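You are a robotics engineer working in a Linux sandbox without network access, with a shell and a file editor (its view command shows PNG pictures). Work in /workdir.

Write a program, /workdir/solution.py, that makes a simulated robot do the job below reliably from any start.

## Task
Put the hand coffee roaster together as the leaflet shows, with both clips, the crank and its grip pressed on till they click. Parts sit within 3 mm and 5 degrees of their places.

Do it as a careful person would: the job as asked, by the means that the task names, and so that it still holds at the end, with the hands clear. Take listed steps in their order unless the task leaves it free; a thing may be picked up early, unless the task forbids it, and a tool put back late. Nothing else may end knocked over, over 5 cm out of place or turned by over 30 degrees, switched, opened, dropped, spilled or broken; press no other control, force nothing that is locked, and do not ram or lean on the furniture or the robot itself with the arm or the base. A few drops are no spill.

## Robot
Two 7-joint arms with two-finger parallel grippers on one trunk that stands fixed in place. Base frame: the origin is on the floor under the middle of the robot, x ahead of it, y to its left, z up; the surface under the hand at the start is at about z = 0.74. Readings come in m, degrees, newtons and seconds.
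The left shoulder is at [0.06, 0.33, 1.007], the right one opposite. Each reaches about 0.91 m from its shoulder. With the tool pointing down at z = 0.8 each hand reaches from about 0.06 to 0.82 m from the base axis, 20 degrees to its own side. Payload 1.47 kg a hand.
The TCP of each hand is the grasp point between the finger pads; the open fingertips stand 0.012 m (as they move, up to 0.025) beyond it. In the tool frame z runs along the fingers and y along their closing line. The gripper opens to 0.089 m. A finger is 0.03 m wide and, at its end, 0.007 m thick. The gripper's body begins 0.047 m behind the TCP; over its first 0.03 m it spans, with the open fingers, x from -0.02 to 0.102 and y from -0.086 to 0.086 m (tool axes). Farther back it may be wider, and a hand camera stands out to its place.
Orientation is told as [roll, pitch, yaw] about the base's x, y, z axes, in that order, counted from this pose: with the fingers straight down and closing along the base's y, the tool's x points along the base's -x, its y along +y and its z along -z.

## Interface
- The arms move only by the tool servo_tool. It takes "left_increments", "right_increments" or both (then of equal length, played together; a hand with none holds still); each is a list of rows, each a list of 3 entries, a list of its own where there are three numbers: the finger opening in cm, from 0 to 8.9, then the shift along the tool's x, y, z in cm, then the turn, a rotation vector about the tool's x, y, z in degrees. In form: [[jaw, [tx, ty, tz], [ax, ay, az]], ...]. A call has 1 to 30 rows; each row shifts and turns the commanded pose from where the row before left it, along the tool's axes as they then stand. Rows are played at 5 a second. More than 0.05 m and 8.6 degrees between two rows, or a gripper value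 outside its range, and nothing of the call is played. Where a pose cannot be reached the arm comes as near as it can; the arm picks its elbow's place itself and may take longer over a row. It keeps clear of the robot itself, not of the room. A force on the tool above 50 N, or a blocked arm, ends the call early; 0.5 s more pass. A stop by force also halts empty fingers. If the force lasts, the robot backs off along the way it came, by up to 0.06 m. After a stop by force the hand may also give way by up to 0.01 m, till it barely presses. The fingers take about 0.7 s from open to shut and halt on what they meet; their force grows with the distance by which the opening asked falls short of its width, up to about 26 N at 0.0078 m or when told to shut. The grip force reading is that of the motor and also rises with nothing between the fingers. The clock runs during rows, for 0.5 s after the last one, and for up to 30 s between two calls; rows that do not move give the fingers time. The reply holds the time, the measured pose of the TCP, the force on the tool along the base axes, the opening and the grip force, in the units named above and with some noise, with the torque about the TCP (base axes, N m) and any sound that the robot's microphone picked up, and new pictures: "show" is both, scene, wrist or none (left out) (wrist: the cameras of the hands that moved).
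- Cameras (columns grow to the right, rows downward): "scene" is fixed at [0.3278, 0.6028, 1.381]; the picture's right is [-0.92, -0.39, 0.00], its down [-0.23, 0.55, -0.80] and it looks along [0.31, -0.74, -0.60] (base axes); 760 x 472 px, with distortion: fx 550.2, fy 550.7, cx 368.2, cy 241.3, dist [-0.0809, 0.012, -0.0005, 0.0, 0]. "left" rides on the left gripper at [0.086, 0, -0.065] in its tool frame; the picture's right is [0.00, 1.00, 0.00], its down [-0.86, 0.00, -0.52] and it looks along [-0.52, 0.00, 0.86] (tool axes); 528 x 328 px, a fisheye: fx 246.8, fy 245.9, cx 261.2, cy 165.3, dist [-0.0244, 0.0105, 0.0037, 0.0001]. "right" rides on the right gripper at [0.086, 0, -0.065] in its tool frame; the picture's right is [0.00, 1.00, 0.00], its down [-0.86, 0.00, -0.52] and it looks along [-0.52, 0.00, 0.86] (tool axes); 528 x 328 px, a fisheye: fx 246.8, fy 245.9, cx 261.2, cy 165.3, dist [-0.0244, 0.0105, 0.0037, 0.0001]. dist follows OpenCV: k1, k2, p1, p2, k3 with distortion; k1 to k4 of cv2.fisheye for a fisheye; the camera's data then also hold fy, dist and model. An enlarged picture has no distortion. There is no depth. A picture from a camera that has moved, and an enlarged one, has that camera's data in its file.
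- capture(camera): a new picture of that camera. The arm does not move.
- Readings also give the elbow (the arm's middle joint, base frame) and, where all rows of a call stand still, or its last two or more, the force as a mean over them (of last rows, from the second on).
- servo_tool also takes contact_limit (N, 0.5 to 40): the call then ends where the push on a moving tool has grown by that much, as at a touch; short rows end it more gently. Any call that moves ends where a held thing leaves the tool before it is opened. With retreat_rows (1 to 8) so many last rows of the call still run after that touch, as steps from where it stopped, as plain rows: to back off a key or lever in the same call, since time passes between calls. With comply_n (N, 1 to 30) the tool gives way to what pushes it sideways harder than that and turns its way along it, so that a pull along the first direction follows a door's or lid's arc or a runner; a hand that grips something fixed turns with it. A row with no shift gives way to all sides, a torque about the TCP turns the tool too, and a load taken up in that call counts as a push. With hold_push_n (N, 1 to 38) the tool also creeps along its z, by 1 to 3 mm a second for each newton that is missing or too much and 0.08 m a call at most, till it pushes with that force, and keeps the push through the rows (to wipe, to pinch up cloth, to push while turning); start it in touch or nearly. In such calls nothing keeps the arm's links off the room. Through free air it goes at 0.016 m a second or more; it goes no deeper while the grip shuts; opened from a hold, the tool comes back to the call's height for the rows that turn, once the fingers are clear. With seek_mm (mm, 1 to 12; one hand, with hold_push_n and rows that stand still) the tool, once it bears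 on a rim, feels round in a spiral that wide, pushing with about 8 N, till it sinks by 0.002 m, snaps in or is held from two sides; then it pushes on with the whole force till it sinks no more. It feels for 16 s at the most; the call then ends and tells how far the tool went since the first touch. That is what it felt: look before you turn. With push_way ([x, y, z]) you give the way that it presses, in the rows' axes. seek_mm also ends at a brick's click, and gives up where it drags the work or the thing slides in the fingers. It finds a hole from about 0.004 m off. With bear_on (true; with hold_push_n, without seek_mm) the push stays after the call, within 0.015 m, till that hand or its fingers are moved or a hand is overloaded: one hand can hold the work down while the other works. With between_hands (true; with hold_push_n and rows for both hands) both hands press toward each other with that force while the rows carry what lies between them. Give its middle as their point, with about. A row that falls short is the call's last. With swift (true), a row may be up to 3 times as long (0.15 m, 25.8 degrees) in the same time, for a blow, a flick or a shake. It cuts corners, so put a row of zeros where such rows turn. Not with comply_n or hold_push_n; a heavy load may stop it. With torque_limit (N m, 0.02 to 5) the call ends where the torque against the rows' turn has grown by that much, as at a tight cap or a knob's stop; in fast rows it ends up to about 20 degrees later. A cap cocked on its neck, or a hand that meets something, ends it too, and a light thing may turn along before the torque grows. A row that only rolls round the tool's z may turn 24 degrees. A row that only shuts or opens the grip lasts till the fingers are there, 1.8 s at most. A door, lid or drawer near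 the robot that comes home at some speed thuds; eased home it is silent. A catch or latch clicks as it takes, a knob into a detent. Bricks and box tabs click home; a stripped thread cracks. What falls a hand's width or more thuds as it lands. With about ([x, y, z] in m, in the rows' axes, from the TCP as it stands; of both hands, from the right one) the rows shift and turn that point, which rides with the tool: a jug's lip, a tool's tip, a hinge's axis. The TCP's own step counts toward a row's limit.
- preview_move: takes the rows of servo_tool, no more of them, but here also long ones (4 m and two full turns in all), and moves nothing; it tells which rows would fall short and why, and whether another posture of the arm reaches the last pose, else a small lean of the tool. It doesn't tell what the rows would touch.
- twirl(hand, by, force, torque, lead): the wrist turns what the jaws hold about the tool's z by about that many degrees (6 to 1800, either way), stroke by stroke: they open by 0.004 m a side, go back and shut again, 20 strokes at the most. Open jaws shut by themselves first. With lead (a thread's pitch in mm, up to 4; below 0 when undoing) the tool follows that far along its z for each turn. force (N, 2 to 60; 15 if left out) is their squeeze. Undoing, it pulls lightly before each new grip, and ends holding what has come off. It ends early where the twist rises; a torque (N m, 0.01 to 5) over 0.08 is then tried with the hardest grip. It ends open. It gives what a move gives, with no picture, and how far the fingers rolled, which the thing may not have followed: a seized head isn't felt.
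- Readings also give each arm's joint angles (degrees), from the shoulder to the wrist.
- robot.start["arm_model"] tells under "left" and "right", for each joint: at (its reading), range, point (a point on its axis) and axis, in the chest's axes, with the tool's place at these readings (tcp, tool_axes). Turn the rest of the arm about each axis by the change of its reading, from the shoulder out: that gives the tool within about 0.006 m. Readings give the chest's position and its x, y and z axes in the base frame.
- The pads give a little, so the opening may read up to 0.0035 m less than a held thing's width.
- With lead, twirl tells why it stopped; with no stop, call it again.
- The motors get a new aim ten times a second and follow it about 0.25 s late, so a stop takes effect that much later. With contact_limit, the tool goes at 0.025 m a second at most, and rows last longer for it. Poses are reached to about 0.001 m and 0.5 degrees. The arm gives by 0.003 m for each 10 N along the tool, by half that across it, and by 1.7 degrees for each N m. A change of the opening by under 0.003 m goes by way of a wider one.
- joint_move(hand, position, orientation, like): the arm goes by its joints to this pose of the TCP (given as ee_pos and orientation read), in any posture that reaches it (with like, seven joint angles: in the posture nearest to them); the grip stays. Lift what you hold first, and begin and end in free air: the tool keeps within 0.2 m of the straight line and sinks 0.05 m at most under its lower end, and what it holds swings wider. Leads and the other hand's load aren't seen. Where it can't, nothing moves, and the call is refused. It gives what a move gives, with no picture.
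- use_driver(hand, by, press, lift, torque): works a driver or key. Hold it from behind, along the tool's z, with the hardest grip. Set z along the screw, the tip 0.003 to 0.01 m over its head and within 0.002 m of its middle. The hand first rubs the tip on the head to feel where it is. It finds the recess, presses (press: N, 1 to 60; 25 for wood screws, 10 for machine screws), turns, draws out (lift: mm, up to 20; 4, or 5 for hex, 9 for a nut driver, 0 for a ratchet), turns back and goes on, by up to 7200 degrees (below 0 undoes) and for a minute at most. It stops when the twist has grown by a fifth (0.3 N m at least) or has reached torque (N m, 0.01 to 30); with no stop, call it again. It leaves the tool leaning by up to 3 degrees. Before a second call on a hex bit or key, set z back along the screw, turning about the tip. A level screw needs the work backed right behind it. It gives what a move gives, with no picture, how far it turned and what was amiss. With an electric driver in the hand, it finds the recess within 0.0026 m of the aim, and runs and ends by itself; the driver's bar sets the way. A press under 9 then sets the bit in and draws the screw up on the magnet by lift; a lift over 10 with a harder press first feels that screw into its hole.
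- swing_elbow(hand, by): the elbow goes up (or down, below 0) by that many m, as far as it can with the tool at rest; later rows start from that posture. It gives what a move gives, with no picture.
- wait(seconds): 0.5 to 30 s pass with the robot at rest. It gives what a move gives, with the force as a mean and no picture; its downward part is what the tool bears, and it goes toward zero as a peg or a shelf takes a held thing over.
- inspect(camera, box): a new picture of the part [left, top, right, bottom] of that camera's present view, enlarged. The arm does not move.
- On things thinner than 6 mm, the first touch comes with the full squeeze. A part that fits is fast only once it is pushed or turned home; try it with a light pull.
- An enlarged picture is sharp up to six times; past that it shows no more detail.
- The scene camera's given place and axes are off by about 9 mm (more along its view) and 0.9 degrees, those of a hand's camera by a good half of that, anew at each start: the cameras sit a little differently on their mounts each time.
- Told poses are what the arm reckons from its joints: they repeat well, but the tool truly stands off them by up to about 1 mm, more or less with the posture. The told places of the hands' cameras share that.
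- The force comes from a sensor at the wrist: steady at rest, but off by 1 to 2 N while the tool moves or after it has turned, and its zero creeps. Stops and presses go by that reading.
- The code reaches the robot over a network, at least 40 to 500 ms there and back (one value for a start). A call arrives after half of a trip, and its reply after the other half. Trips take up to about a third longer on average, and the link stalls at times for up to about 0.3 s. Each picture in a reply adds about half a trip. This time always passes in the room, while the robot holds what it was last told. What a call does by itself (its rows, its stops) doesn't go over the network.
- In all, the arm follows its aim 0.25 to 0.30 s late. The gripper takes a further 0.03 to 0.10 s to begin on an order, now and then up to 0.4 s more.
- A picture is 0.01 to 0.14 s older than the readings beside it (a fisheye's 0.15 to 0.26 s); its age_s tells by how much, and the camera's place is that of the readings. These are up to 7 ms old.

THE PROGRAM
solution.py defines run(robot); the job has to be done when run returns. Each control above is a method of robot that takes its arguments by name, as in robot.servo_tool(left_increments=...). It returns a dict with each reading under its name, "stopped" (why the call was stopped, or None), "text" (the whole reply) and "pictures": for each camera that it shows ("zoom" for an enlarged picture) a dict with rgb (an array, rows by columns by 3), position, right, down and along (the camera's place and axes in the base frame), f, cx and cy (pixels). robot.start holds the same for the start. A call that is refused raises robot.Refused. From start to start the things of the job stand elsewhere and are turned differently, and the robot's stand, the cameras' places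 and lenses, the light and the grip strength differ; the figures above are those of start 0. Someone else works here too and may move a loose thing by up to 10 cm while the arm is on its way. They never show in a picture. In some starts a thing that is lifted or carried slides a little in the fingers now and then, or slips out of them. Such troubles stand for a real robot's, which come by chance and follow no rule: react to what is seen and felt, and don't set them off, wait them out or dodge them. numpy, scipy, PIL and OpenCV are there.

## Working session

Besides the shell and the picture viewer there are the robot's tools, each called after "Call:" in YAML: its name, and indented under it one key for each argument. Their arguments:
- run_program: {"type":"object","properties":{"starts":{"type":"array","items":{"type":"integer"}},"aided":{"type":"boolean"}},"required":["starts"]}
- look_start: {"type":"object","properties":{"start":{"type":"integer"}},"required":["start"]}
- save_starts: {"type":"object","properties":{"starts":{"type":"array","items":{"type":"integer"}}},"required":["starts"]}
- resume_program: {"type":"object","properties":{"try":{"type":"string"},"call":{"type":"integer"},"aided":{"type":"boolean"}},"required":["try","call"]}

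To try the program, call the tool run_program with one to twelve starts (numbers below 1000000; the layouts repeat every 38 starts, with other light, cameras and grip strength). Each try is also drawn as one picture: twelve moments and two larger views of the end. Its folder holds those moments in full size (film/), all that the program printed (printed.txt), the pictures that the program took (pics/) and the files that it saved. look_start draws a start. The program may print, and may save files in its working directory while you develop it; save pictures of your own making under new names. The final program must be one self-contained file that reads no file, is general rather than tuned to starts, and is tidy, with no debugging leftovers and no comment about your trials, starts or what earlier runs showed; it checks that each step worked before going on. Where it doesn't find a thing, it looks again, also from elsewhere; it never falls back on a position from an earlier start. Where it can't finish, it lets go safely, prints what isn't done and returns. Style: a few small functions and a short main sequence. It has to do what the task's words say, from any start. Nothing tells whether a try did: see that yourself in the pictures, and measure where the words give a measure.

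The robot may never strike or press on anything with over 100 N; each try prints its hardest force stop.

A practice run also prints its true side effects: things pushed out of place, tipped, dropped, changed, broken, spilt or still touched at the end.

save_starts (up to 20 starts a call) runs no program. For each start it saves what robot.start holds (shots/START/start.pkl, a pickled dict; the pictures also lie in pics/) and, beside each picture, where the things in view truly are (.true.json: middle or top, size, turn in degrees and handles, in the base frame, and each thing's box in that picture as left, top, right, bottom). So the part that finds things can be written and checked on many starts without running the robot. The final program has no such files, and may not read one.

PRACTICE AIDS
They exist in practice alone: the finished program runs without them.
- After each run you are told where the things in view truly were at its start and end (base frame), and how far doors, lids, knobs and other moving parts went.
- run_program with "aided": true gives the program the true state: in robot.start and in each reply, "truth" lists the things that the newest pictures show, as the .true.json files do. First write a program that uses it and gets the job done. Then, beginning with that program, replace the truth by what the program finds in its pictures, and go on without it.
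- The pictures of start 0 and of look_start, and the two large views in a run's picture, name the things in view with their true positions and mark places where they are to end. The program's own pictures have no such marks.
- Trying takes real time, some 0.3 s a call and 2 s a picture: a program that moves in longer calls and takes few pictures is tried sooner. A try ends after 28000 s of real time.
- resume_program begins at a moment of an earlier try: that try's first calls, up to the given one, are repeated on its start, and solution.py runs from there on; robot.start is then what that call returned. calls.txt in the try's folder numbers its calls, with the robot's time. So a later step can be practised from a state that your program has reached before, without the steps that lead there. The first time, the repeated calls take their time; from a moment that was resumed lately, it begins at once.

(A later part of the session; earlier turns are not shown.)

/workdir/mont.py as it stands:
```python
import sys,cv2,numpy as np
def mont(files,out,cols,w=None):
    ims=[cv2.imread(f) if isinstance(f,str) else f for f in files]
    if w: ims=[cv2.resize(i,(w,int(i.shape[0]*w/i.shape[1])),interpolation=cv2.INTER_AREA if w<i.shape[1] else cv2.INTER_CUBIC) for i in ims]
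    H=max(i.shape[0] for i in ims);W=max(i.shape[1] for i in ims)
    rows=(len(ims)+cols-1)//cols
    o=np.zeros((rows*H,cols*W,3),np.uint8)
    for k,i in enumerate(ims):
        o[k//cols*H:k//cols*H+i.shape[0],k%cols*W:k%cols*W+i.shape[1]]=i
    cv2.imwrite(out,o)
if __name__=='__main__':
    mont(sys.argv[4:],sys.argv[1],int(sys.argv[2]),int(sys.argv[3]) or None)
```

View /tmp/f34.png

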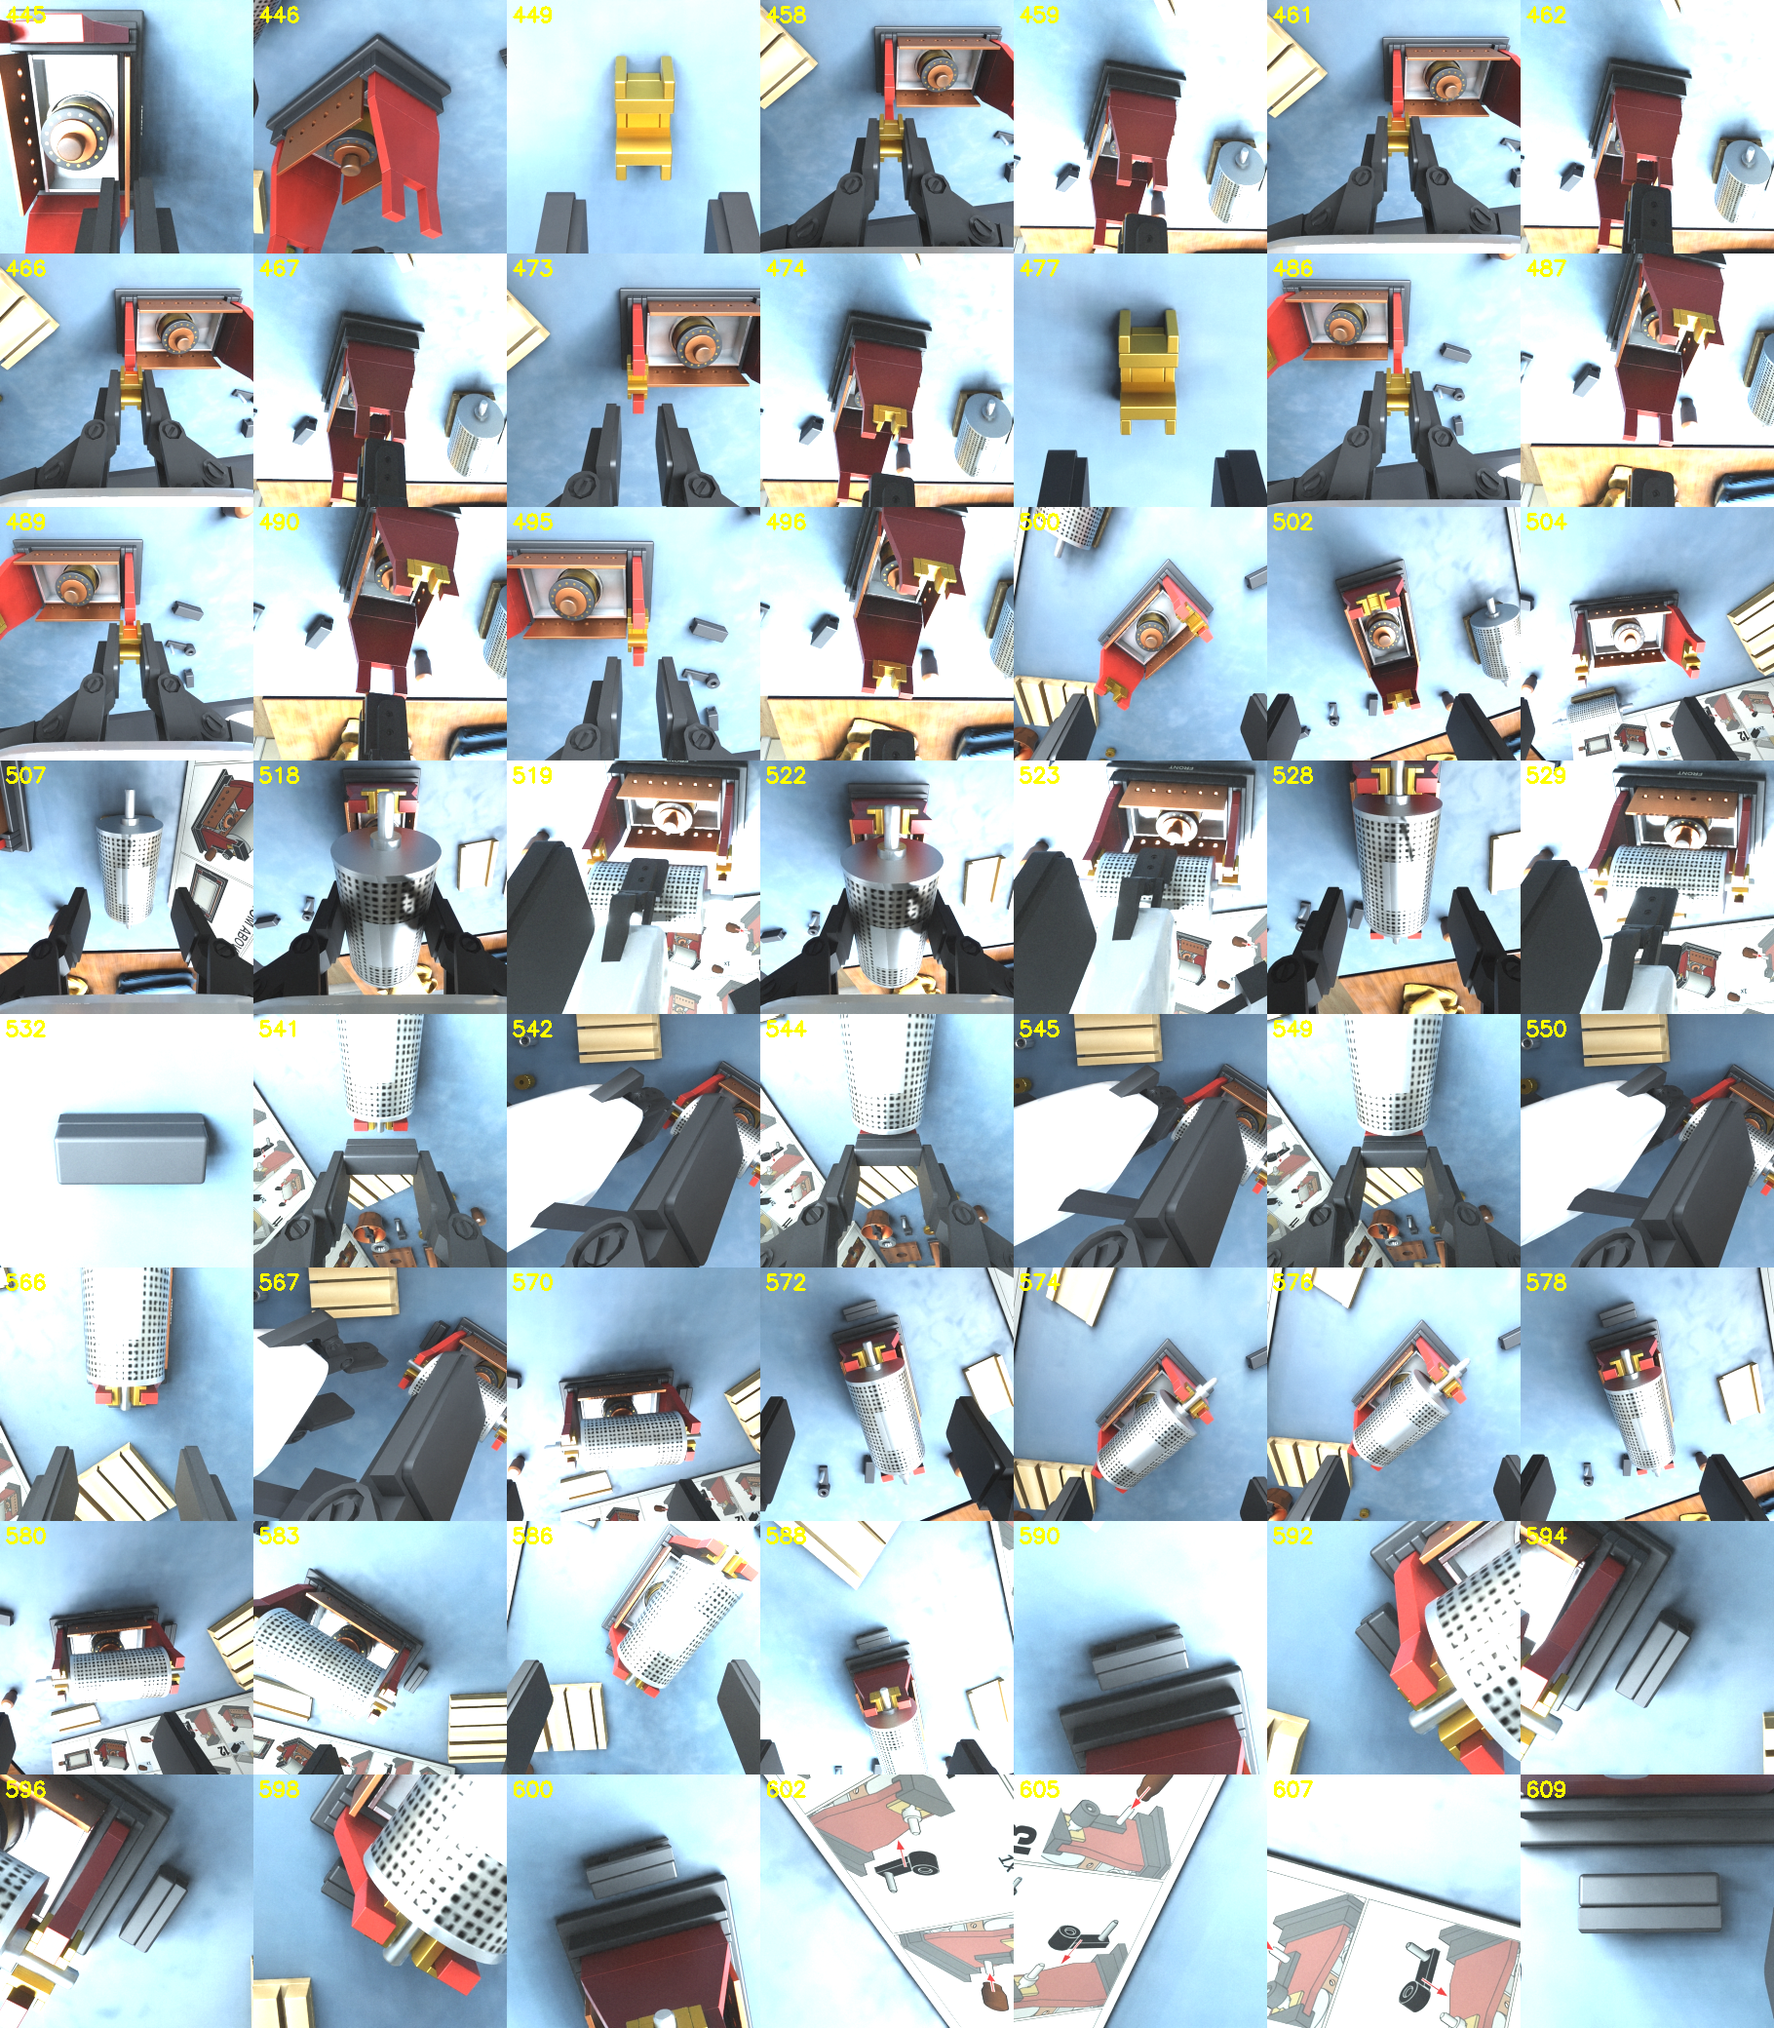

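```bash
cd /workdir && python3 - <<'E'
import glob,cv2
from mont import mont
def ps(s): return sorted(glob.glob(f'runs/021_start{s}/pics/*_zoom.png'),key=lambda p:int(p.split('/')[-1].split('_')[0]))
def lab(p,w=200):
    im=cv2.imread(p); im=cv2.resize(im,(w,int(w*im.shape[0]/im.shape[1])),interpolation=cv2.INTER_AREA)
    cv2.putText(im,p.split("/")[-1].split('_')[0],(5,22),0,0.6,(0,255,255),2); return im
p=ps(34); sel=[x for x in p if 610<int(x.split('/')[-1].split('_')[0])<1170]
print(len(sel)); mont([lab(x) for x in sel[::2][:100]],'/tmp/f34.png',10)
p=ps(61); sel=[x for x in p if 560<int(x.split('/')[-1].split('_')[0])<850]
print(len(sel)); mont([lab(x) for x in sel[:90]],'/tmp/f61.png',10)
E
sed -n 1,200p src/e_hand.py | grep -n "def \|class "; grep -n "def vantages" -A32 src/*.py; grep -n "def tour" -A22 src/*.py
```

```text
189
82
8:class Hand:
11:    def __init__(self, robot, side):
18:    def pose(self):
23:    def gap(self):
27:    def force(self):
31:    def cramped(self):
37:    def twisted(self):
41:    def misses(self, pose):
44:    def ask(self, control, **arguments):
55:    def posture(self, poses):
69:    def strain(self, poses):
76:    def bones(self, pose):
82:    def spun(self, pose, spin):
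85:    def play(self, poses, rests=0, **options):
95:    def move(self, *goals, pace=42, rests=1, **options):
99:    def set_opening(self, opening):
103:    def unfold(self, pose):
111:    def look(self, point, radius):
122:class Bench:
125:    def __init__(self, robot):
130:    def other(self, hand):
133:    def one(self, part):
136:    def family(self, thing):
140:    def whole(self, thing):
145:    def rest(self, things):
148:    def carry(self, thing, pose):
154:    def heights(self, without):
167:def widened(heights, margin):
171:def sweep(hand, goal, droop):
183:def route(bench, hand, goal):
195:def travel(bench, hand, goal):
src/e_hand.py:244:def vantages(bench, hand, eyes, target):
src/e_hand.py-245-    """For those eyes that the hand's camera can get to: the handiest pose with the target in view, and its cost."""
src/e_hand.py-246-    heights, found = widened(bench.heights([]), 25), []
src/e_hand.py-247-    for eye in eyes:
src/e_hand.py-248-        poses = shift(*eye) @ BEARINGS
src/e_hand.py-249-        aside = angle((poses @ MOUNT)[:, :3, 2], unit(np.subtract(target, eye)))
src/e_hand.py-250-        costs = hand.strain(poses) + np.where(aside < 35, (aside / 18) ** 2, np.inf) + 8 * (1 + poses[:, 2, 2])
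src/e_hand.py-251-        costs += abs(hand.posture(poses)[2] - hand.posture(hand.pose)[2]) / 200
src/e_hand.py-252-        points = apply(poses[costs.argmin()], gripper(0, WIDE)[::3])
src/e_hand.py-253-        if costs.min() < np.inf and (points[:, 2] > value_under(points, heights) + 25).all():
src/e_hand.py-254-            found.append((poses[costs.argmin()], costs.min()))
src/e_hand.py-255-    return found
src/e_hand.py-256-
src/e_hand.py-257-
src/e_hand.py-258-def is_clear(hand, pose, other):
src/e_hand.py-259-    return cdist(hand.bones(pose), other.bones(other.pose)).min() > 210
src/e_hand.py-260-
src/e_hand.py-261-
src/e_hand.py-262-def tour(bench, hand, eyes, target, radius):
src/e_hand.py-263-    """Views of the target from those of these eyes that the hand gets to."""
src/e_hand.py-264-    poses, views = [pose for pose, _ in vantages(bench, hand, eyes, target)], []
src/e_hand.py-265-    for pose in sorted(poses, key=lambda pose: hand.posture(pose)[2], reverse=bool(hand.posture(hand.pose)[2] > 0)):
src/e_hand.py-266-        park(bench, bench.other(hand))
src/e_hand.py-267-        if is_clear(hand, pose, bench.other(hand)):
src/e_hand.py-268-            with suppress(Trouble):
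src/e_hand.py-269-                hand.opening = WIDE
src/e_hand.py-270-                travel(bench, hand, pose)
src/e_hand.py-271-                views.append(hand.look(target, radius))
src/e_hand.py-272-    return views
src/e_hand.py:262:def tour(bench, hand, eyes, target, radius):
src/e_hand.py-263-    """Views of the target from those of these eyes that the hand gets to."""
src/e_hand.py-264-    poses, views = [pose for pose, _ in vantages(bench, hand, eyes, target)], []
src/e_hand.py-265-    for pose in sorted(poses, key=lambda pose: hand.posture(pose)[2], reverse=bool(hand.posture(hand.pose)[2] > 0)):
src/e_hand.py-266-        park(bench, bench.other(hand))
src/e_hand.py-267-        if is_clear(hand, pose, bench.other(hand)):
src/e_hand.py-268-            with suppress(Trouble):
src/e_hand.py-269-                hand.opening = WIDE
src/e_hand.py-270-                travel(bench, hand, pose)
src/e_hand.py-271-                views.append(hand.look(target, radius))
src/e_hand.py-272-    return views
```

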